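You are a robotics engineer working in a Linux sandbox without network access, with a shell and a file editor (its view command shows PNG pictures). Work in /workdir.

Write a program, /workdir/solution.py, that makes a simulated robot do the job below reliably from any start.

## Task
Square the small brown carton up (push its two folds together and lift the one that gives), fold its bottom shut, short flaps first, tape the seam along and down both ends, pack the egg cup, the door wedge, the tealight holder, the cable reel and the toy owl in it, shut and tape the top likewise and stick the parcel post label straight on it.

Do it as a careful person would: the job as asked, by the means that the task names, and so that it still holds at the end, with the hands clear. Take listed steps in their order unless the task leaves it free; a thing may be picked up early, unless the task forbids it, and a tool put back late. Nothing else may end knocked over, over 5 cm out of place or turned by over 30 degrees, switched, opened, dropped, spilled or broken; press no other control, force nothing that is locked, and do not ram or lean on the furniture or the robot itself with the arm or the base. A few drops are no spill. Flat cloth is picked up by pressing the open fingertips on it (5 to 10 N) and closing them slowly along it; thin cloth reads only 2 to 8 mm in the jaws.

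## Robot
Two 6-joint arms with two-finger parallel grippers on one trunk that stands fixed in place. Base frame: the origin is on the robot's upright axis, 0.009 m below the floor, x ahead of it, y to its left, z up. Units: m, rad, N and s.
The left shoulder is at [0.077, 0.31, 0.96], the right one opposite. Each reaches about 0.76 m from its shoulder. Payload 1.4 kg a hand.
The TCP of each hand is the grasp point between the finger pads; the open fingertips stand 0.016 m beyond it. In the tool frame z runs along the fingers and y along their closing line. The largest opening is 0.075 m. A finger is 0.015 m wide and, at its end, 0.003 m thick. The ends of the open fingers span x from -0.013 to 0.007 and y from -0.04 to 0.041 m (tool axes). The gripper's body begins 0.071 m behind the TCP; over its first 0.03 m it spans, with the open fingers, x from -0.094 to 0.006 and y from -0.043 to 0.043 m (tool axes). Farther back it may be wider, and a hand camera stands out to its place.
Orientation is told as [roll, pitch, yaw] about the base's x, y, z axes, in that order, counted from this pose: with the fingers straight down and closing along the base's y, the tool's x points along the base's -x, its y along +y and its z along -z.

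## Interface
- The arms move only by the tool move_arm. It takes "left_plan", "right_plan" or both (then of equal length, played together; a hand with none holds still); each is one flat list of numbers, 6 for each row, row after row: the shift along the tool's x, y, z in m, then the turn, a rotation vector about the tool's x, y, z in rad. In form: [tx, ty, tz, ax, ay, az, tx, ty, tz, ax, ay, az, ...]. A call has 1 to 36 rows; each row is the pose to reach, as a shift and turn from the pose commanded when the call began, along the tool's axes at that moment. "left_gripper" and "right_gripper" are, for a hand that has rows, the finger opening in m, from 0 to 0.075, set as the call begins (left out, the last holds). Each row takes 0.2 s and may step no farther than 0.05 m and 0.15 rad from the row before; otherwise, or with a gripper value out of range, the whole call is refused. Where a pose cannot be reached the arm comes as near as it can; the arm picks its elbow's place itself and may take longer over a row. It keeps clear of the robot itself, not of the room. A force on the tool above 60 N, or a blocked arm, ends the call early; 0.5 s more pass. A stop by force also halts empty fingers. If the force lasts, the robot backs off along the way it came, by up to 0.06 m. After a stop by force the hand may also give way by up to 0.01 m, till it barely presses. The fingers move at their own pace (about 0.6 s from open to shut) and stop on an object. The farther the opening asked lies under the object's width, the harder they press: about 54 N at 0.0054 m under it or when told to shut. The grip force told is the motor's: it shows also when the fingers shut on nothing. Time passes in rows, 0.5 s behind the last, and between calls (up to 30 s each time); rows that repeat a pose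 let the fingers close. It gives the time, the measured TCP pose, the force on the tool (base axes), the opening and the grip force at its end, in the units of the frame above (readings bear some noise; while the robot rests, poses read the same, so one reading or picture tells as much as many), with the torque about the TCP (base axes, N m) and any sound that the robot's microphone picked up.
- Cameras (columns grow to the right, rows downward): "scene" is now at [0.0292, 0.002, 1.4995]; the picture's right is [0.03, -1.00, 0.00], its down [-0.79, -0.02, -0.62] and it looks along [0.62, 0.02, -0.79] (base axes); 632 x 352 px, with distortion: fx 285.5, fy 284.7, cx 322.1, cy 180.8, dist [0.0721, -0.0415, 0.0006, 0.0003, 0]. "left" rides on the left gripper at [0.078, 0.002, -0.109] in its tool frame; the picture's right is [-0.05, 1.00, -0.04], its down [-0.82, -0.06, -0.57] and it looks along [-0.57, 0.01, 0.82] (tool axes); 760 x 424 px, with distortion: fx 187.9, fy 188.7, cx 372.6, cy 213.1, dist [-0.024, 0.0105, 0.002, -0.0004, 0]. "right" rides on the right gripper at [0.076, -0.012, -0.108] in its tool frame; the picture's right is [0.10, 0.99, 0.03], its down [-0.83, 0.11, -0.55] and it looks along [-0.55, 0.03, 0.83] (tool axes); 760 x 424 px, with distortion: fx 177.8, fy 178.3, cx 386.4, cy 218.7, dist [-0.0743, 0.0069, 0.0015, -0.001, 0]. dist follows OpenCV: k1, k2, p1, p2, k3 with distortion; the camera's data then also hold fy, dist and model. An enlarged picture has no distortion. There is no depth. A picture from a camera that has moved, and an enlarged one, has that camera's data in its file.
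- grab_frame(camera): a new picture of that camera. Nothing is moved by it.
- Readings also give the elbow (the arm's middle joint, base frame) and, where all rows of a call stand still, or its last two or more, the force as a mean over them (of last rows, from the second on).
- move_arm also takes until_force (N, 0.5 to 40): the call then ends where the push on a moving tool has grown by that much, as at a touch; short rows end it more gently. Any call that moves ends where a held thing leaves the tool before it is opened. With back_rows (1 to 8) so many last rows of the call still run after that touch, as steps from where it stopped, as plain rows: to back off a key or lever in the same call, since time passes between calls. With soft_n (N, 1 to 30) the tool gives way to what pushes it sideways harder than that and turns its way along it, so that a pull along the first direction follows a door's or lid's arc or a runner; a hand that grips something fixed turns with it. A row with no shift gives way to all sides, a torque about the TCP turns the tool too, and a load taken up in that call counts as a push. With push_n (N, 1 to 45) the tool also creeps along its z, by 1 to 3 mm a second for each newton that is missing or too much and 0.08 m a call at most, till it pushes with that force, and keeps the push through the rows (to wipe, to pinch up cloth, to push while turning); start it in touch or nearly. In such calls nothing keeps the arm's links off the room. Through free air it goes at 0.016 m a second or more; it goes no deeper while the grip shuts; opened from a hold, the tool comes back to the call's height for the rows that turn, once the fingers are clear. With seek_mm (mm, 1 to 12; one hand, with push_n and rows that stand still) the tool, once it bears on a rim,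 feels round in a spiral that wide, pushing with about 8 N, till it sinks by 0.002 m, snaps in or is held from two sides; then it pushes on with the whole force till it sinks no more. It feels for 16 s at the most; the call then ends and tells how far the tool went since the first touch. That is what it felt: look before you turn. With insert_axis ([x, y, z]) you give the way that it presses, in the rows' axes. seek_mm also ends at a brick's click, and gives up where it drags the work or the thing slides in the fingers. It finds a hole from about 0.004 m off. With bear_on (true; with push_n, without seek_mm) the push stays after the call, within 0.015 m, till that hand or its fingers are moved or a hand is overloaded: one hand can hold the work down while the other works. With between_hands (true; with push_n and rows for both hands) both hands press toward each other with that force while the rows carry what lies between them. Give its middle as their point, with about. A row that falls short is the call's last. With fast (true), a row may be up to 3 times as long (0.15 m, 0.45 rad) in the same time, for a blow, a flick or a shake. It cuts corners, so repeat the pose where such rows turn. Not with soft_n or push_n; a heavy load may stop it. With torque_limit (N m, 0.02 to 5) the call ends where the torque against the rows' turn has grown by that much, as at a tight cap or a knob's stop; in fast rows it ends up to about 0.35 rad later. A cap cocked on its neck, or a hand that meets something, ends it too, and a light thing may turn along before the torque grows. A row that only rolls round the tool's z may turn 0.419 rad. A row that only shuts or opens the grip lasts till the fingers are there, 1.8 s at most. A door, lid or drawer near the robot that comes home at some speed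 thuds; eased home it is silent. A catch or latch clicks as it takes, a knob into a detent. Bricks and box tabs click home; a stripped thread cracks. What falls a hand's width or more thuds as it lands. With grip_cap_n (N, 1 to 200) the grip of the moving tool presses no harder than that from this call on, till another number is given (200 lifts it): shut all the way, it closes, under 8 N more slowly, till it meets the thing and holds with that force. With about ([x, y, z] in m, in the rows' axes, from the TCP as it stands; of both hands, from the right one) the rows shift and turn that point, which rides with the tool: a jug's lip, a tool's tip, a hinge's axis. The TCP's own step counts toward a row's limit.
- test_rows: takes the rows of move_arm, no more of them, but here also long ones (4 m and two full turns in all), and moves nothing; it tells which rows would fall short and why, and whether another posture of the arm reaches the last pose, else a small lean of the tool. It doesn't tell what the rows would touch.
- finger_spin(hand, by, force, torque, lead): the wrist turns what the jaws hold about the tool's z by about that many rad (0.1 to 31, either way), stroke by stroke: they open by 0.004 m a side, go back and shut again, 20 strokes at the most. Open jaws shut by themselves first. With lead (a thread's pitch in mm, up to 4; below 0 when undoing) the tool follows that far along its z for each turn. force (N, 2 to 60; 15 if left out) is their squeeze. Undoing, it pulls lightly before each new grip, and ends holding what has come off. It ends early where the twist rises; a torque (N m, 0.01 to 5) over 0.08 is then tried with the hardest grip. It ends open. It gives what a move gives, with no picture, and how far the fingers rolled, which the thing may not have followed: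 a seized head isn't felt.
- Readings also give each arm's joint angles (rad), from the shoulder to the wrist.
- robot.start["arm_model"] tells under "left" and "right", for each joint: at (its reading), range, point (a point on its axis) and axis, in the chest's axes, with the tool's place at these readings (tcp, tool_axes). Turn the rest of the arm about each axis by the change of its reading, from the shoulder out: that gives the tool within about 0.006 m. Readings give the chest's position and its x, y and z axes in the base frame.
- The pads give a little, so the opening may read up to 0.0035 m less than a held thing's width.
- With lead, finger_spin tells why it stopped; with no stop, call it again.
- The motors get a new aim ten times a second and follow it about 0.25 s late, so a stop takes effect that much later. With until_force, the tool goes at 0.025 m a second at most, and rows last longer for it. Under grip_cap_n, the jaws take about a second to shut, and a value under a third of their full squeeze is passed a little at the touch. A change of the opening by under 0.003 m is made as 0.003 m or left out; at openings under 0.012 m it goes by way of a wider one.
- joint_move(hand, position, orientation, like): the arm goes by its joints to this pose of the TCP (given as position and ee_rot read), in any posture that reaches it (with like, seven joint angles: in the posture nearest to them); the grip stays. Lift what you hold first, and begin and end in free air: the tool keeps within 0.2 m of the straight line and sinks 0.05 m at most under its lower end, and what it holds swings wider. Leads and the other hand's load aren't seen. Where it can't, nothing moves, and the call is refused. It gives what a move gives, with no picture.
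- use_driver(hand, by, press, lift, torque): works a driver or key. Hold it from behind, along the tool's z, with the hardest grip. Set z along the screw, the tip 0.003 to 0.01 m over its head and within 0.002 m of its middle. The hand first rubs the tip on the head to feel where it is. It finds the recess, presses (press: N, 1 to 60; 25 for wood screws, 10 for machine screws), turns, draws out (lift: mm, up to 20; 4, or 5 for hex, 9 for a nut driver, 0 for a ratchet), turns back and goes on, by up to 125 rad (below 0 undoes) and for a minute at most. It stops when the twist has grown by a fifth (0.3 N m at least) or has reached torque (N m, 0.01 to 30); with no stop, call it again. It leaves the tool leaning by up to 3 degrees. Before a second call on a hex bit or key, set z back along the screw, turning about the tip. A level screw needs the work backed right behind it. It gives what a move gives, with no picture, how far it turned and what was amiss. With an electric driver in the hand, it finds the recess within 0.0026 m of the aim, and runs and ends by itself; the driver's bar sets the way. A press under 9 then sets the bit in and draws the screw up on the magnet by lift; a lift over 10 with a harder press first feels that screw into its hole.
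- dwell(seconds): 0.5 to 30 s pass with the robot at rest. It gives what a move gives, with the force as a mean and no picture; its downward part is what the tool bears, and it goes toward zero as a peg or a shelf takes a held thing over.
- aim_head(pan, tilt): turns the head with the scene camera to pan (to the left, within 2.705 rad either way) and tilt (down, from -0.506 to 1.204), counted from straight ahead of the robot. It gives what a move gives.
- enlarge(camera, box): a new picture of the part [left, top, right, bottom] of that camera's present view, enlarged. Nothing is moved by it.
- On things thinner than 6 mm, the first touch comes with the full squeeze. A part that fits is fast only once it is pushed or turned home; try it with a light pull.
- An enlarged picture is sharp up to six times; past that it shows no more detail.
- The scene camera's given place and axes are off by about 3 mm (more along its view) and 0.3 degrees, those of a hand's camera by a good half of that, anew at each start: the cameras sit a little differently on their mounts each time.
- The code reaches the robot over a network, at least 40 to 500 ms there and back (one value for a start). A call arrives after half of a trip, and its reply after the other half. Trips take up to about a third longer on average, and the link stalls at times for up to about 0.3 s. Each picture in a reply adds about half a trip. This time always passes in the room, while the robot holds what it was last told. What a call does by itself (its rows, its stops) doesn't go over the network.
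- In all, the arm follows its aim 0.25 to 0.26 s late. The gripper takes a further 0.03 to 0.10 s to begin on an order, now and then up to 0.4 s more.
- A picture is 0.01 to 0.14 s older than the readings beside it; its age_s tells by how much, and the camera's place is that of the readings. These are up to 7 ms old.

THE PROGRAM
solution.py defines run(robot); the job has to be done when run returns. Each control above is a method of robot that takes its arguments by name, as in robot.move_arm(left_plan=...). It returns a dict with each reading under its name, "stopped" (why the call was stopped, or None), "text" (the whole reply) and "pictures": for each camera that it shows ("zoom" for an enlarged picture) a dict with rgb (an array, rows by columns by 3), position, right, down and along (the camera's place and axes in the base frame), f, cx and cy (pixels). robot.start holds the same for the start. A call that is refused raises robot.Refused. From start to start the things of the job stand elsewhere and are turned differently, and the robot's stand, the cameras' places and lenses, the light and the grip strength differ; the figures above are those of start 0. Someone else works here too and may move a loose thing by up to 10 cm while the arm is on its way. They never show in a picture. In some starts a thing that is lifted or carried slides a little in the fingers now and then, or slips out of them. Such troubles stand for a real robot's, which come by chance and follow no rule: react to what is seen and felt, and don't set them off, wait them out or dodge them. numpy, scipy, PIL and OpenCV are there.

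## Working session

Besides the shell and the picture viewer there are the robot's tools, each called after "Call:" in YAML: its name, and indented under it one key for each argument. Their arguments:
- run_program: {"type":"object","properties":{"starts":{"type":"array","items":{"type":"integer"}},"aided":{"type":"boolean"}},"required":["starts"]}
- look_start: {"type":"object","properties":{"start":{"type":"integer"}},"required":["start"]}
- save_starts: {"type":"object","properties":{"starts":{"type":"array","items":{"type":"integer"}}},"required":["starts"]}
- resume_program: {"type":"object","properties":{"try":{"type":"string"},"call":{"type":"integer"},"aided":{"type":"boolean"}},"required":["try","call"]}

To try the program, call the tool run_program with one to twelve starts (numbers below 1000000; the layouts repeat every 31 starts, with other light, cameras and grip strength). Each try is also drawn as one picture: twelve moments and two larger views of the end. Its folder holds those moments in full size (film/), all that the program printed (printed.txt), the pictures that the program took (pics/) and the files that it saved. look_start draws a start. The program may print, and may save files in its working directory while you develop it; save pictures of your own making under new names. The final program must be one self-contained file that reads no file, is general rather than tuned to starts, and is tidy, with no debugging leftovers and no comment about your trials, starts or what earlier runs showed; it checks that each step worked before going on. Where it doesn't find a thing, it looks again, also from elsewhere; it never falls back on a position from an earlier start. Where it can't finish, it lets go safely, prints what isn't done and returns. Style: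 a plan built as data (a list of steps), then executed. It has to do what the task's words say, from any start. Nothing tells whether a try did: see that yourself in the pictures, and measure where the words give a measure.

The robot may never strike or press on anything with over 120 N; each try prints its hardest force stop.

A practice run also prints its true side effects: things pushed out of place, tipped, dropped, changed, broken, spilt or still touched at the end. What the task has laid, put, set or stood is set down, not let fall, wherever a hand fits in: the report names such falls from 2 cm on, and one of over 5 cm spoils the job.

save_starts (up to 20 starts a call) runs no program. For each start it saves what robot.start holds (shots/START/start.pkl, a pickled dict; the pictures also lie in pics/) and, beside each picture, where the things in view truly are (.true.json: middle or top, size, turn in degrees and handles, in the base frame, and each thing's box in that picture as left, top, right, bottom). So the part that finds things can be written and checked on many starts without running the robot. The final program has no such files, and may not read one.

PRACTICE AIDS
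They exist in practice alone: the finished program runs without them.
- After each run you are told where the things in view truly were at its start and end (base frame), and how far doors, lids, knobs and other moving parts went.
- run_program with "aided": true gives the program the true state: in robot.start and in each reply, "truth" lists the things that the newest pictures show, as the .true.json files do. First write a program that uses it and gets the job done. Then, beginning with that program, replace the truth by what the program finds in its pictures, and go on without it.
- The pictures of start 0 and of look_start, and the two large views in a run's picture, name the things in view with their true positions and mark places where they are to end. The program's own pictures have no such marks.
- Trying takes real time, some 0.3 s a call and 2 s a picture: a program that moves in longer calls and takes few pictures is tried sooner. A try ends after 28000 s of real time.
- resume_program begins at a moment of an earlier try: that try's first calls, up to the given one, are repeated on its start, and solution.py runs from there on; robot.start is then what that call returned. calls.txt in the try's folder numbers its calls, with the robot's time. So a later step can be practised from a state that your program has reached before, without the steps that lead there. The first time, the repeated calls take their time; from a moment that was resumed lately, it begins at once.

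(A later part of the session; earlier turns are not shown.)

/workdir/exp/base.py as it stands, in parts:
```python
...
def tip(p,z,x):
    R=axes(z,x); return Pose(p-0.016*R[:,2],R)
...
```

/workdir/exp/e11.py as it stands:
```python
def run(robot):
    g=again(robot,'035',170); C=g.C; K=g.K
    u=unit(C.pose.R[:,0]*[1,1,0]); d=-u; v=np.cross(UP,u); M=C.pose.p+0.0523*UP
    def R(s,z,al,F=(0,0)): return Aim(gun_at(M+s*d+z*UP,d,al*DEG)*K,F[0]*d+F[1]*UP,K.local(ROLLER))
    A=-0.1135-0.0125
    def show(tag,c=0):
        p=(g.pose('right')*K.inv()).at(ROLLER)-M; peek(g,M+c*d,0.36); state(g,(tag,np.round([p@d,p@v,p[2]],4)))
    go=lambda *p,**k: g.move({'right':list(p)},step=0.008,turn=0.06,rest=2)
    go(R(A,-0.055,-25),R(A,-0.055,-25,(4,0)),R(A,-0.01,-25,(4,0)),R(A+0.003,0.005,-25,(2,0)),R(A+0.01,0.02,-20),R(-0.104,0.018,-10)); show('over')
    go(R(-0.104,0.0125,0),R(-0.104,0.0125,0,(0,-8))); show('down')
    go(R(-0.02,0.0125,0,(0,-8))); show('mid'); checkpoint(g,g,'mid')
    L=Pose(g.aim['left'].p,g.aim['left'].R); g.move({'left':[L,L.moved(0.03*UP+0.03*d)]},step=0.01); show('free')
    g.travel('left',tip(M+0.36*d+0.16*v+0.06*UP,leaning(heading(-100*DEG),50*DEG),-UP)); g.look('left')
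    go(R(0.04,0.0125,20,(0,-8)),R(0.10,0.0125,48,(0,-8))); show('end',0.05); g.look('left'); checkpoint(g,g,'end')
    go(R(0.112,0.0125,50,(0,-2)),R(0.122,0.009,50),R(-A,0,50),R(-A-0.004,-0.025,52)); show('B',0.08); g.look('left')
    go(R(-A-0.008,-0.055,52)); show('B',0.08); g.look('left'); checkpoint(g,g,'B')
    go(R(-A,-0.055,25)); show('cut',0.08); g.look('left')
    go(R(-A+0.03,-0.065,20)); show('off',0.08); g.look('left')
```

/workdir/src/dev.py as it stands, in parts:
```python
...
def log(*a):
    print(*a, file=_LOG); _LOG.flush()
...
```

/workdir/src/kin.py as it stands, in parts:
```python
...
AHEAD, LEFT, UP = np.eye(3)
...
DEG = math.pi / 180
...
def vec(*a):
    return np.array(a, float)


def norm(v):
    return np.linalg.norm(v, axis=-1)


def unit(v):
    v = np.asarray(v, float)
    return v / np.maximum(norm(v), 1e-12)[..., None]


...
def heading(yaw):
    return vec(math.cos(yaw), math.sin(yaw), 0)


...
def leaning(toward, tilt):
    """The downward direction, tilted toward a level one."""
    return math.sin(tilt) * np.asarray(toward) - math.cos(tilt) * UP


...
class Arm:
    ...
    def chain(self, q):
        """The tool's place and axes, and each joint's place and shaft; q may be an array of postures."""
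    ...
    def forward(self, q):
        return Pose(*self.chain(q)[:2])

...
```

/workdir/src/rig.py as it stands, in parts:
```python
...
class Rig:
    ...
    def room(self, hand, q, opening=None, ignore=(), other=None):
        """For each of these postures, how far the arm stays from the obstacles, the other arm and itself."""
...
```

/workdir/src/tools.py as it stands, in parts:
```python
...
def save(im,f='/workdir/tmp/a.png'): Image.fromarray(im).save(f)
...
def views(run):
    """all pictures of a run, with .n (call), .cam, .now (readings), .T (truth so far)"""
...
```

```bash
cd /workdir; cat src/dev.py src/fake.py src/tools.py mk lg zs build.py; cat exp/e8.py exp/e9.py exp/e10.py
```

```text
# ---- development aids (not part of the final program) ----
import pickle, json, time, glob, os
np.set_printoptions(precision=4, suppress=True, linewidth=170)
Pose.__repr__ = lambda s: '[%.4f %.4f %.4f | %.1f %.1f %.1f]' % (*s.p, *np.degrees(to_rpy(s.R)))
_LOG = open('log.txt', 'w')
_STD = ('clock', 'left_', 'right_', 'chest', 'head pan', 'left joints allow', 'right joints allow')
_call0 = Rig.call
def log(*a):
    print(*a, file=_LOG); _LOG.flush()
def _short(n): return n.replace('small brown carton ', '').replace('small brown ', '')
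def _call(self, name, **k):
    if not hasattr(self, 'n'):
        self.n = 0; self.T = {_short(t['name']): dict(t, n=0) for t in self.robot.start.get('truth', [])}
    self.n += 1
    try:
        r = _call0(self, name, **k)
    except Exception as e:
        log('#%d %s REFUSED %s' % (self.n, name, e)); raise
    extra = [l for l in r['text'].split('\n') if not l.startswith(_STD)] if name not in ('enlarge', 'grab_frame') else []
    opts = {a: (round(b, 4) if isinstance(b, float) else b) for a, b in k.items() if not a.endswith('_plan') and a not in ('position', 'orientation', 'like')}
    s = '#%d %s t=%s %s' % (self.n, name, r.get('clock'), opts or '')
    if name not in ('enlarge', 'grab_frame') and 'left_position' in r:
        for h in HANDS:
            if h + '_plan' in k or k.get('hand') == h or name == 'dwell':
                s += '\n     %s %s F%s w%.4f' % (h[0], self.pose(h), r[h + '_wrist_force'], self.width(h))
    if extra: s += '\n     !! ' + ' | '.join(extra)
    log(s)
    for t in r.get('truth', []): self.T[_short(t['name'])] = dict(t, n=self.n)
    rec = {a: b for a, b in r.items() if a != 'pictures'}
    rec['name'] = name; rec['args'] = k; rec['n'] = self.n
    rec['cams'] = {c: {a: b for a, b in p.items() if a != 'rgb'} for c, p in r.get('pictures', {}).items()}
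    rec['offset'] = {h: self.offset[h].copy() for h in HANDS}
    rec['sent'] = {h: (self.sent[h].p, self.sent[h].R) for h in HANDS}
    with open('rec.pkl', 'ab') as f: pickle.dump(rec, f)
    return r
Rig.call = _call
def truth0(robot):
    return {_short(t['name']): dict(t, n=0) for t in robot.start.get('truth', [])}
def zoom_at(g, cam, P, half, v=None):
    v = v or g.look(cam)
    c = v.project(np.asarray(P, float))
    hw = half; hh = half * v.h / v.w
    c = np.clip(c, [hw, hh], [v.w - hw, v.h - hh])
    return g.look(cam, [c[0] - hw, c[1] - hh, c[0] + hw, c[1] + hh])
def angles(g):
    return ' '.join('%s:%s%s' % (''.join(w[0] for w in n.split()), int(t['now']), '' if t['n'] >= g.n - 3 else '?') for n, t in sorted(g.T.items()) if 'now' in t)
def _plain(o):
    if isinstance(o, dict): return {k: _plain(v) for k, v in o.items()}
    if isinstance(o, (list, tuple)): return type(o)(_plain(v) for v in o)
    if type(o).__name__ in globals() and hasattr(o, '__dict__') and not isinstance(o, type):
        return {'__cls__': type(o).__name__, **{k: _plain(v) for k, v in o.__dict__.items() if k != 'robot'}}
    return o
def _live(o):
    if isinstance(o, dict):
        d = {k: _live(v) for k, v in o.items() if k != '__cls__'}
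        if '__cls__' not in o: return d
        x = object.__new__(globals()[o['__cls__']]); x.__dict__.update(d); return x
    if isinstance(o, (list, tuple)): return type(o)(_live(v) for v in o)
    return o
def checkpoint(g, state, tag=''):
    """state: anything; g is stored in it or beside it"""
    pickle.dump(_plain(state), open('ck_%d.pkl' % g.n, 'wb')); log('== CHECKPOINT', g.n, tag)
def restore(run, n):
    return _live(pickle.load(open(glob.glob('/workdir/runs/%s*/ck_%d.pkl' % (run, n))[0], 'rb')))
"""dry run of solution.py with a kinematic stand-in: python3 src/fake.py run n"""
import sys,os,runpy,pickle,glob,time
sys.path.insert(0,'/workdir/src')
import tools
from tools import *
class Fake:
    class Refused(Exception): pass
    def __init__(s,run,n):
        rs=[r for r in recs(run) if r['n']<=n and 'left_position' in r]; s.now=dict(rs[-1]); s.now['truth']=[]; s.now['text']='clock'; s.now['stopped']=None
        s.start=dict(s.now,pictures=start(6)['pictures']); s.t=0
    def __getattr__(s,name):
        def f(**k):
            if name in('grab_frame','enlarge'): return dict(text='',pictures={'zoom' if name=='enlarge' else k['camera']:s.start['pictures'][k['camera']]})
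            s.now=dict(s.now)
            if name=='move_arm':
                rig=sys._getframe(1).f_locals['self']
                for h in HANDS:
                    if h+'_plan' in k:
                        r=k[h+'_plan'][-6:]; p=rig.sent[h]*Pose(r[:3],rotv(r[3:])); q=ARM[h].inverse([p])[0][0]; d=ARM[h].side
                        s.now[h+'_position']=list(p.p); s.now[h+'_ee_rot']=list(to_rpy(p.R)); s.now[h+'_joint angles']=[d*q[0],q[1],0,q[2],q[3],math.pi/2-d*q[4],-d*q[5]]
                        s.now[h+'_gripper_width']=k.get(h+'_gripper',s.now[h+'_gripper_width']); n=len(k[h+'_plan'])/30
                s.t+=n+.7
            return s.now
        return f
os.makedirs('/workdir/tmp/fake',exist_ok=True); os.chdir('/workdir/tmp/fake')
G=runpy.run_path('/workdir/solution.py'); g=G['run'].__globals__
def _loc(gg,C,tag=''): gg.C=C; gg.obstacles['carton']=C.panels(); return C
g['locate']=_loc
r=Fake(sys.argv[1],int(sys.argv[2])); t=time.time()
try: G['run'](r)
finally: os.system("grep -v '^#[0-9]* [a-z_]* t=\\|^     [lr] \\|^>>' log.txt | cut -c1-220"); print('sim %.0f s, cpu %.0f s'%(r.t,time.time()-t))
"""offline helpers"""
import sys, json, glob, pickle, os, time
sys.path.insert(0,'/workdir/src')
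from rig import *
from PIL import Image
np.set_printoptions(precision=4,suppress=True,linewidth=170)
Pose.__repr__ = lambda s: '[%.4f %.4f %.4f | %.1f %.1f %.1f]' % (*s.p, *np.degrees(to_rpy(s.R)))
ARM={h:Arm(h) for h in HANDS}
def load(f):
    f=sorted(glob.glob(f))[0] if '*' in f else f
    d=json.load(open(f[:-4]+'.json')); d['rgb']=np.array(Image.open(f).convert('RGB'))
    v=View(d); v.file=f
    return v
def ortho(v,frame,x0,x1,y0,y1,res,grid=None):
    xs=np.arange(x0,x1,res); ys=np.arange(y1,y0,-res)
    X,Y=np.meshgrid(xs,ys)
    uv=v.project(frame.at(np.stack([X,Y,0*X],-1))).astype(np.float32)
    im=cv2.remap(v.rgb,uv[...,0],uv[...,1],cv2.INTER_CUBIC)
    if grid:
        o=im.copy()
        for x in np.arange(np.ceil(x0/grid),x1/grid):
            c=int(round((x*grid-x0)/res)); cv2.line(o,(c,0),(c,im.shape[0]),(255,255,255),1); cv2.putText(im,'%d'%round(x*grid*1000),(c+1,10),0,0.33,(255,255,0))
        for y in np.arange(np.ceil(y0/grid),y1/grid):
            c=int(round((y1-y*grid)/res)); cv2.line(o,(0,c),(im.shape[1],c),(255,255,255),1); cv2.putText(im,'%d'%round(y*grid*1000),(1,c-1),0,0.33,(255,255,0))
        im=(0.8*im+0.2*o).astype(np.uint8)
    return im
def save(im,f='/workdir/tmp/a.png'): Image.fromarray(im).save(f)
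def sheet(ims,cols,f='/workdir/tmp/a.png',scale=1):
    ims=[cv2.resize(i,None,fx=scale,fy=scale,interpolation=cv2.INTER_AREA) if scale!=1 else i for i in ims]
    h=max(i.shape[0] for i in ims); w=max(i.shape[1] for i in ims)
    W=np.zeros((h*((len(ims)+cols-1)//cols),w*min(cols,len(ims)),3),np.uint8)
    for k,i in enumerate(ims): W[k//cols*h:k//cols*h+i.shape[0],k%cols*w:k%cols*w+i.shape[1]]=i if i.ndim==3 else i[...,None]
    save(W,f)
def rundir(run): return sorted(glob.glob('/workdir/runs/%s*'%run if 'start' not in run else '/workdir/runs/'+run))[0]
def recs(run):
    out=[]
    with open(rundir(run)+'/rec.pkl','rb') as f:
        while True:
            try: out.append(pickle.load(f))
            except EOFError: return out
def short(n): return n.replace('small brown carton ', '').replace('small brown ', '')
def views(run):
    """all pictures of a run, with .n (call), .cam, .now (readings), .T (truth so far)"""
    fs=[f for f in sorted(glob.glob(rundir(run)+'/pics/*.png'),key=lambda f:int(os.path.basename(f).split('_')[0])) if not os.path.basename(f).startswith('000')]
    rs=recs(run); k=sum(r['name'] in('grab_frame','enlarge') for r in rs)
    out=[];now=None;T={}
    metas=[(f,json.load(open(f[:-4]+'.json'))) for f in fs]; i=0
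    for r in rs:
        if 'left_position' in r: now=r
        for t in r.get('truth',[]): T[short(t['name'])]=dict(t,n=r['n'])
        if r['name'] in('grab_frame','enlarge'):
            c=list(r['cams'].values())[0]
            j=next((j for j in range(i,len(metas)) if abs(metas[j][1]['f']-c['f'])<.01 and abs(metas[j][1]['cx']-c['cx'])<.01 and np.allclose(metas[j][1]['position'],c['position'],atol=1e-5)),None)
            if j is None: continue
            i=j+1
            v=load(metas[j][0]); v.n=r['n']; v.cam=r['args']['camera']; v.now=now; v.T=dict(T); v.zoom=r['name']=='enlarge'
            if v.cam in HANDS and now:
                v.mount=P(now,v.cam).inv()*v.pose; v.q=ARM[v.cam].joints(now[v.cam+'_joint angles']); v.pose=ARM[v.cam].forward(v.q+r['offset'][v.cam])*v.mount
            if now: v.arms=arms_of(now,r['offset'])
            out.append(v)
    return out
def P(r,h): return Pose(r[h+'_position'],from_rpy(r[h+'_ee_rot']))
def start(n): return pickle.load(open(f'/workdir/shots/{n}/start.pkl','rb'))
def truth(n):
    T={}
    for f in glob.glob(f'/workdir/shots/{n}/pics/*.true.json'):
        for t in json.load(open(f))['things']: T[short(t['name'])]=t
    return T
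from see import *
def arms_of(now,off=None):
    b=[ARM[h].balls(ARM[h].joints(now[h+'_joint angles'])+(0 if off is None else off[h]),now[h+'_gripper_width']) for h in HANDS]
    return np.vstack([x[0] for x in b]),np.concatenate([x[1] for x in b])
def draw(v,boxes,im=None,col=(255,0,0)):
    im=v.rgb.copy() if im is None else im
    o,p,n=outline(v,boxes,0.004)
    if len(o):
      for u in v.project(on_boxes(boxes,o,p)): cv2.circle(im,(int(round(u[0])),int(round(u[1]))),0,col,-1)
    return im
#!/bin/bash
cd /workdir; ./build.py kin rig see calib touch dev exp/base.py exp/$1.py
#!/bin/bash
# lg [run] : the log without plain calls
d=$(ls -d runs/${1:-}* | tail -1); echo $d; grep -v '^#[0-9]* [a-z_]* t=\|^     [lr] ' $d/log.txt | cut -c1-${2:-260}
#!/usr/bin/env python3
"""zs run cols width [first last]: sheet of the run's pictures (zooms only unless ALL=1)"""
import sys,os; sys.path.insert(0,'/workdir/src')
from tools import *
os.system('rm -f tmp/a.png'); a=sys.argv; run=a[1] if a[1]!='-' else os.path.basename(sorted(glob.glob('runs/*'))[-1])
vs=[v for v in views(run) if (v.zoom or os.environ.get('ALL')) and (len(a)<5 or int(a[4])<=v.n<=int(a[5]))]
w=int(a[3]); ims=[]
for v in vs:
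    im=cv2.resize(v.rgb,(w,w*v.h//v.w),interpolation=cv2.INTER_AREA); cv2.putText(im,str(v.n),(2,12),0,.45,(255,255,0)); ims.append(im)
sheet(ims,int(a[2])); print(len(ims))
#!/usr/bin/env python3
"""usage: build.py part1 part2 ... -> solution.py (parts from src/ or a path); lines with '# LOCAL' are dropped"""
import sys,os
out=[]
for n in sys.argv[1:]:
    p=n if os.path.exists(n) and n.endswith('.py') else f'src/{n}.py'
    out.append(''.join(l for l in open(p) if '# LOCAL' not in l).strip('\n')+'\n')
open('solution.py','w').write('\n\n'.join(out))
compile(open('solution.py').read(),'solution.py','exec')
def run(robot):
    g=again(robot,'026',106); C=g.C
    pk=lambda: peek(g,C.pose.p+0.05*UP,0.42)
    def go(A,gap=0,F=4): g.move({h:[P(h,a,gap,F) for a in A] for h in I},step=0.012,rest=2); state(g,A[-1])
    I={'left':0,'right':1}; P=fold(g,0,I,[0,30,60,90,120,150])
    for h in HANDS: g.travel(h,P(h,0,0.015),0)
    go([0],0,0); go([15,30,45,60,75,90]); go([105,120,135]); go([150]); g.call('dwell',seconds=20); go([135,120,100,80],0.005,0)
    C.flaps[0,:2]=90*DEG; g.obstacles['carton']=C.panels(); g.move({h:g.aim[h].moved(0.08*UP) for h in HANDS})
    for h in HANDS: g.travel(h,PARK[h])
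    C=locate(g,C); checkpoint(g,g,'short')
    if min(g.T[n+' bottom flap']['now'] for n in HANDS)<85 and robot.start['truth']: return
    I={'left':3,'right':2}
    P=fold(g,0,I,[0,22,45,68,90],r=0.06)
    for h in HANDS: g.travel(h,P(h,0,0.015),0)
    go([0],0,0);go([15],F=6); pk(); go([30],F=6); go([45,60],F=6); pk(); go([75,90],F=7); pk(); go([90],F=10)
    g.call('dwell',seconds=30)
    for F in (6,4,2): go([90],F=F)
    go([70,50,35],0.005,0); pk(); state(g)
    C.flaps[0]=vec(90,90,50,50)*DEG; g.obstacles['carton']=C.panels(); g.move({h:g.aim[h].moved(0.04*UP) for h in HANDS})
    for h in HANDS: g.travel(h,PARK[h])
    locate(g,C)
    checkpoint(g,g,'long')
def run(robot):
    g=again(robot,'031',141); C=g.C; C.pose=Pose([0.359,-0.18,C.pose.p[2]],C.pose.R); C.corner=88*DEG; C.flaps[0]=vec(95,93,8,53)*DEG; C=locate(g,C)
    pk=lambda: peek(g,C.pose.p+0.05*UP,0.42); v=-C.pose.R[:,1]; log(v)
    A=[8,25,45,68,90]; sc=lambda a: with_flaps(C,0,{2:90,3:90}).panels()
    def pt(a):
        b=with_flaps(C,0,{2:a}).panels()[7]; e=b.pose.at(0.04,0,-0.0378); w=np.clip((a-40)/40,0,1)
        return (1-w)*(e+0.026*v-0.008*UP)+w*on_flap(C,0,2,a,0.055,0.04)[0]
    S=[]
    for a in A:
        s=touching(pt(a),-UP,sc(a)); s.cost+=(a<50)*20*(TURNS[:,:,2]@unit(v+UP)+0.1)**2; S.append(s)
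    pl=on_flap(C,0,3,90,0.06,0.05)[0]
    W,_=steer(g,{'right':S,'left':[touching(pl,-UP,with_flaps(C,0,{2:a,3:90}).panels()) for a in A]}); log(W)
    RL=W['left'][0].R; L=lambda a,gap=0: Pose(on_flap(C,0,3,a,0.06,0.05,gap)[0]-RL@TIP,RL)
    g.travel('left',L(53,0.015),0); g.move({'left':[L(53),Aim(L(70),-3*UP),Aim(L(90),-15*UP)]},step=0.01); state(g)
    g.obstacles['carton']=with_flaps(C,0,{3:90}).panels()
    g.travel('right',W['right'][0].moved(0.03*UP+0.01*v),0); g.move({'right':W['right'][0]},step=0.01); pk(); state(g)
    for k,f in enumerate([unit(v+UP)*6,unit(v+UP)*6,unit(.4*v+UP)*6,UP*8]):
        g.move({'right':Aim(W['right'][k+1],-f),'left':Aim(W['left'][k+1],-15*UP)},step=0.01,rest=1); pk(); state(g)
    g.call('dwell',seconds=30)
    g.move({h:[W[h][-1],W[h][-1].moved(0.07*UP)] for h in HANDS},step=0.015)
    C.flaps[0,2:]=53*DEG; g.obstacles['carton']=C.panels()
    for h in HANDS: g.travel(h,PARK[h])
    locate(g,C); checkpoint(g,g,'long')
    take_gun(g); g.look('right'); checkpoint(g,g,'gun')
def run(robot):
    g=again(robot,'032',162); take_gun(g); C=g.C; K=g.K
    u=unit(C.pose.R[:,0]*[1,1,0]); d=-u; v=np.cross(UP,u); M=C.pose.p+0.0523*UP
    w=heading(-70*DEG)
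    def R(s,z,al,F=(0,0)): return Aim(gun_at(M+s*d+z*UP,d,al*DEG)*K,F[0]*d+F[1]*UP,K.local(ROLLER))
    def L(z,F=0): return Aim(tip(M+0.05*d+z*UP,leaning(w,45*DEG),-w),-F*UP)
    g.travel('left',L(0.07),0.06); g.move({'left':[L(0.045),L(0.03,10),L(0.002,18),L(0.002,24)]},step=0.01,rest=1); state(g)
    g.obstacles['carton']=with_flaps(C,0,{2:90,3:90}).panels()
    A=-0.1135-0.0125
    def show(tag):
        p=(g.pose('right')*K.inv()).at(ROLLER)-M; peek(g,M-0.07*d,0.3); log('>>',tag,np.round([p@d,p@v,p[2]],4),g.force('right')); log(g.T['blue tape gun'],g.pose('right')*K.inv()); state(g)
    g.travel('right',R(A-0.025,-0.05,-25)); show('ready'); checkpoint(g,g,'ready')
    g.move({'right':[R(A,-0.05,-25),R(A,-0.05,-25,(6,0))]},step=0.008,rest=3); show('press')
    g.move({'right':R(A,-0.02,-25,(6,0))},step=0.008,rest=2); show('up')
    g.move({'right':R(A,0.0,-25,(2,0))},step=0.008,rest=2); show('up')
    g.move({'right':R(A,0.04,-25)},step=0.008,rest=2); show('above')
    g.move({'right':R(-0.09,0.04,-10)},step=0.008,rest=2); show('over'); g.look('left')
```

```bash
cd /workdir; cat >> exp/base.py <<'EOF'
def view_pose(g,hand,target,eye,other=None):
    arm=g.arm[hand]; Q=np.random.default_rng(1).uniform([-1.4,-.5,.6,-1.4,-1.4,-1.9],[1.4,1.5,2.8,1.4,1.4,1.9],(60000,6))
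    p,R=arm.chain(Q)[:2]; c=p+R@vec(.078,0,-.109); a=R@vec(-.57,0,.82); f=R@unit(vec(-.15,0,1))
    cost=norm(c-eye)/0.1+3*(1-(unit(target-c)*f).sum(1))*3
    i=np.argsort(cost)[:300]; r=g.room(hand,Q[i]); i=i[r>0.05][0]; log('view',c[i],eye,cost[i]); return arm.forward(Q[i])
EOF
python3 - <<'EOF'
s=open('exp/e11.py').read()
s=s.replace("tip(M+0.36*d+0.16*v+0.06*UP,leaning(heading(-100*DEG),50*DEG),-UP)","view_pose(g,'left',M+0.12*d-0.03*UP,M+0.36*d+0.12*v+0.12*UP)")
open('exp/e11.py','w').write(s)
EOF
./mk e11; python3 src/fake.py 035 170
```

```text
== CHECKPOINT 176 mid
view [0.4446 0.2277 1.0496] [0.4928 0.1744 1.0443] 0.8846256521911987
== CHECKPOINT 185 end
== CHECKPOINT 191 B
sim 45 s, cpu 0 s
```

Call:
resume_program:
  try: "035_start6"
  call: 170
  aided: true

```text
start 6: the program ran to its end; ended at 651 s after 27 calls; force stops 0; side effects: order gun is still touched; picture: runs/036_start6/film.png
truly, at the start (base frame, m): small brown carton middle [0.425, -0.142, 0.747], turned -108.0 degrees; egg cup middle [0.553, 0.073, 0.771], turned -117.0 degrees; small brown carton inside top [0.382, -0.128, 0.823], turned -108.0 degrees; door wedge middle [0.495, 0.215, 0.765], turned -164.0 degrees; tealight holder middle [0.479, 0.135, 0.765], turned 154.0 degrees; cable reel middle [0.552, 0.139, 0.762], turned 97.0 degrees; toy owl middle [0.485, 0.058, 0.77], turned -80.0 degrees; parcel post label middle [0.663, -0.077, 0.82], turned -96.0 degrees; small brown carton left bottom flap middle [0.354, -0.083, 0.753], turned to 0.0 degrees (shut 90.0, open 0.0); small brown carton front bottom flap middle [0.34, -0.115, 0.747], turned to 0.0 degrees (shut 90.0, open 0.0); small brown carton left wall middle [0.435, -0.108, 0.753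], turned to 2.0 degrees (shut 90.0, open 0.0); small brown carton back bottom flap middle [0.295, -0.258, 0.756], turned to 0.0 degrees (shut 90.0, open 0.0); small brown carton back wall middle [0.379, -0.285, 0.756], turned to 178.0 degrees (shut 90.0, open 0.0); small brown carton right bottom flap middle [0.288, -0.292, 0.749], turned to -0.0 degrees (shut 90.0, open 0.0); small brown carton left top flap middle [0.516, -0.134, 0.753], turned to 0.0 degrees (shut 90.0, open 0.0); small brown carton front top flap middle [0.509, -0.168, 0.747], turned to 0.0 degrees (shut 90.0, open 0.0)
truly, at the end (base frame, m): small brown carton middle [0.284, -0.204, 0.871], turned -91.0 degrees; egg cup middle [0.555, 0.074, 0.771], turned -117.0 degrees; small brown carton inside top [0.361, -0.206, 0.916], turned -91.0 degrees; door wedge middle [0.497, 0.215, 0.765], turned -164.0 degrees; cable reel middle [0.554, 0.14, 0.762], turned 97.0 degrees; toy owl middle [0.488, 0.058, 0.77], turned -80.0 degrees; parcel post label middle [0.663, -0.077, 0.82], turned -96.0 degrees; blue tape gun middle [0.361, -0.024, 1.016], turned -98.0 degrees; order tray middle [0.506, 0.15, 0.753], turned -163.0 degrees; small brown carton left bottom flap middle [0.362, -0.133, 0.914], turned to 96.4 degrees (shut 90.0, open 0.0); small brown carton left wall middle [0.364, -0.095, 0.871], turned to 89.1 degrees (shut 90.0, open 0.0); small brown carton front bottom flap middle [0.323, -0.205, 0.922], turned to 90.6 degrees (shut 90.0, open 0.0); small brown carton back bottom flap middle [0.4, -0.209, 0.922], turned to 90.5 degrees (shut 90.0, open 0.0); small brown carton left top flap middle [0.364, -0.095, 0.786], turned to -0.0 degrees (shut 90.0, open 0.0); small brown carton back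 wall middle [0.438, -0.21, 0.871], turned to 90.9 degrees (shut 90.0, open 0.0); small brown carton right bottom flap middle [0.36, -0.28, 0.915], turned to 94.1 degrees (shut 90.0, open 0.0)
truly, parts that move: small brown carton left bottom flap turns from 90 (shut) to 0 (open) degrees: 0 at the start, 0 to 96.5 on the way, 96.4 at the end; small brown carton front bottom flap turns from 90 (shut) to 0 (open) degrees: 0 at the start, 0 to 90.7 on the way, 90.6 at the end; small brown carton left wall turns from 90 (shut) to 0 (open) degrees: 2 at the start, 2 to 89.6 on the way, 89.1 at the end; small brown carton back bottom flap turns from 90 (shut) to 0 (open) degrees: 0 at the start, 0 to 90.6 on the way, 90.5 at the end; small brown carton back wall turns from 90 (shut) to 0 (open) degrees: 178 at the start, 90.4 to 178 on the way, 90.9 at the end; small brown carton right bottom flap turns from 90 (shut) to 0 (open) degrees: -0 at the start, -0 to 94.5 on the way, 94.1 at the end; small brown carton left top flap turns from 90 (shut) to 0 (open) degrees: 0 at the start, 0 to 0 on the way, -0 at the end; small brown carton front top flap turns from 90 (shut) to 0 (open) degrees: 0 at the start, -0.5 to 0.5 on the way, 0.5 at the end
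```

```bash
cd /workdir; ./lg; ALL=1 ./zs - 3 600
```

```text
runs/036_start6
     !! heard: rip
>> ('over', array([-0.1038,  0.0056,  0.0226])) bbf:90 btf:0? bw:90 fbf:90 ftf:0 lbf:96 ltf:0 lw:89 rbf:94 rtf:0? rw:89? [0.284, -0.179, 0.871] -91.0 90 [-0.1  1.4 24.1] [ 0.4 -0.1 -4.5]
     !! heard: rip
>> ('down', array([-0.105 ,  0.0001,  0.0104])) bbf:90 btf:0? bw:90 fbf:90 ftf:0? lbf:96 ltf:0 lw:89 rbf:94 rtf:0? rw:89? [0.284, -0.179, 0.871] -91.0 90 [-0.3  1.4 23.6] [2.  0.4 2.2]
     !! heard: rip, rip
>> ('mid', array([-0.0309, -0.0023,  0.0084])) bbf:90 btf:0? bw:90 fbf:90 ftf:0? lbf:96 ltf:0 lw:89 rbf:94 rtf:0? rw:89? [0.284, -0.179, 0.871] -91.0 90 [-0.4  2.6 25.2] [-0.6 -1.4  2.8]
== CHECKPOINT 176 mid
>> ('free', array([-0.0304, -0.0018,  0.0089])) bbf:90 btf:0? bw:90 fbf:90 ftf:0? lbf:96 ltf:0 lw:89 rbf:94 rtf:0? rw:89? [0.285, -0.179, 0.871] -91.0 90 [ 1.5 -1.5 -0.5] [-0.2 -2.9  2.7]
view [0.4446 0.2277 1.0496] [0.4928 0.1744 1.0443] 0.8846256521911987
     !! heard: rip, rip, rip, rip, rip
>> ('end', array([ 0.0958, -0.001 ,  0.01  ])) bbf:90 btf:0? bw:90 fbf:90 ftf:0? lbf:96 ltf:0 lw:89 rbf:94 rtf:0? rw:89 [0.285, -0.179, 0.871] -91.0 90 [0.1 0.4 0.6] [-0.6 -1.9  2.2]
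== CHECKPOINT 185 end
     !! heard: rip
>> ('B', array([ 0.1251,  0.003 , -0.0062])) bbf:90 btf:0? bw:90 fbf:90 ftf:0? lbf:96 ltf:0 lw:89 rbf:94? rtf:0? rw:89? [0.285, -0.183, 0.871] -91.0 90 [-0.5 -0.1  0.1] [ 0.9  0.8 -1.4]
     !! heard: rip
>> ('B', array([ 0.1098,  0.0025, -0.0097])) bbf:90 btf:0? bw:90 fbf:90 ftf:0? lbf:96 ltf:0 lw:89 rbf:94? rtf:0? rw:89? [0.285, -0.199, 0.871] -90.0 90 [-0.5  0.3  0.4] [0.2 2.5 4.1]
== CHECKPOINT 191 B
     !! heard: rip
>> ('cut', array([ 0.1533,  0.0155, -0.0102])) bbf:90 btf:0? bw:90 fbf:90 ftf:0? lbf:96 ltf:0 lw:89 rbf:94 rtf:0? rw:89? [0.285, -0.148, 0.903] -90.0 90 [-0.3 -0.2  0.4] [0.1 3.4 3.9]
>> ('off', array([ 0.16  ,  0.0024, -0.0577])) bbf:90 btf:0? bw:90 fbf:90 ftf:0? lbf:96 ltf:0 lw:89 rbf:94 rtf:0? rw:89? [0.284, -0.204, 0.871] -91.0 90 [-0.8 -0.2  0.4] [-0.7 -0.7 -3.4]
15
```

View /workdir/tmp/a.png

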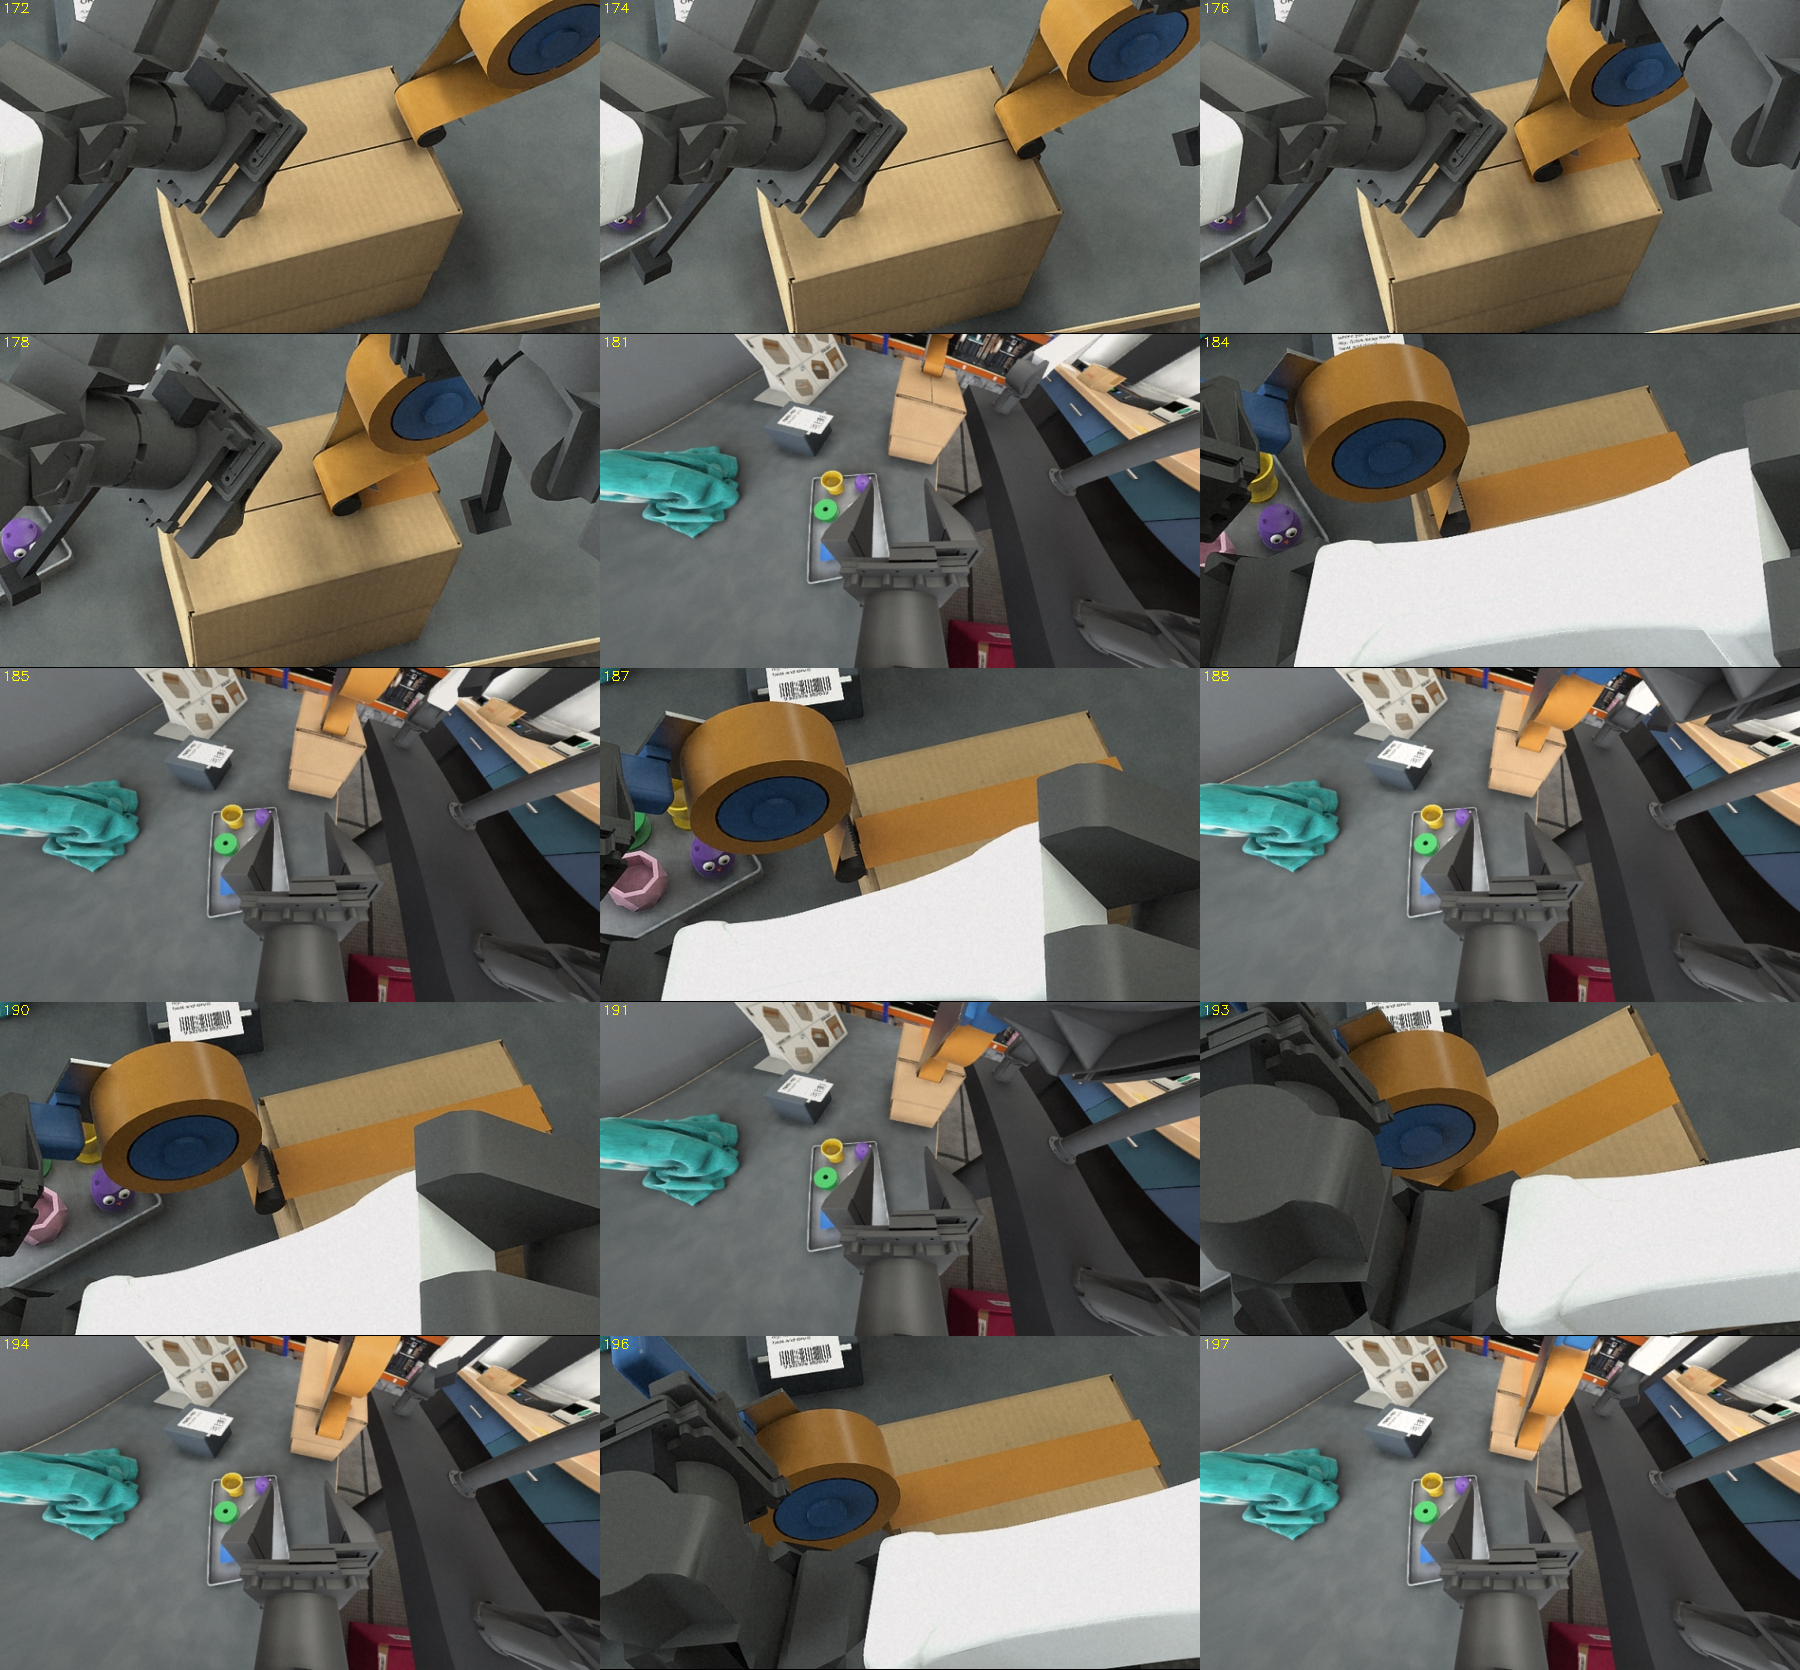

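```bash
cd /workdir; python3 - <<'EOF'
import sys; sys.path.insert(0,'src')
from tools import *
vs={v.n:v for v in views('036')}
ims=[cv2.resize(vs[n].rgb[0:170,340:520],None,fx=2.5,fy=2.5,interpolation=cv2.INTER_CUBIC) for n in (188,191,194,197)]
a=np.hstack(ims)
print(vs[187].rgb.shape)
b=np.hstack([cv2.resize(vs[n].rgb[int(.3*vs[n].h):int(.8*vs[n].h),int(.25*vs[n].w):int(.65*vs[n].w)],(900,620),interpolation=cv2.INTER_CUBIC) for n in (187,190)])
save(np.vstack([a,b]))
EOF
ls runs/036_start6/film
```

```text
(351, 632, 3)
00_574s.png
01_574s.png
02_608s.png
03_608s.png
04_608s.png
05_608s.png
06_642s.png
07_642s.png
08_642s.png
09_642s.png
10_651s.png
11_651s.png
```

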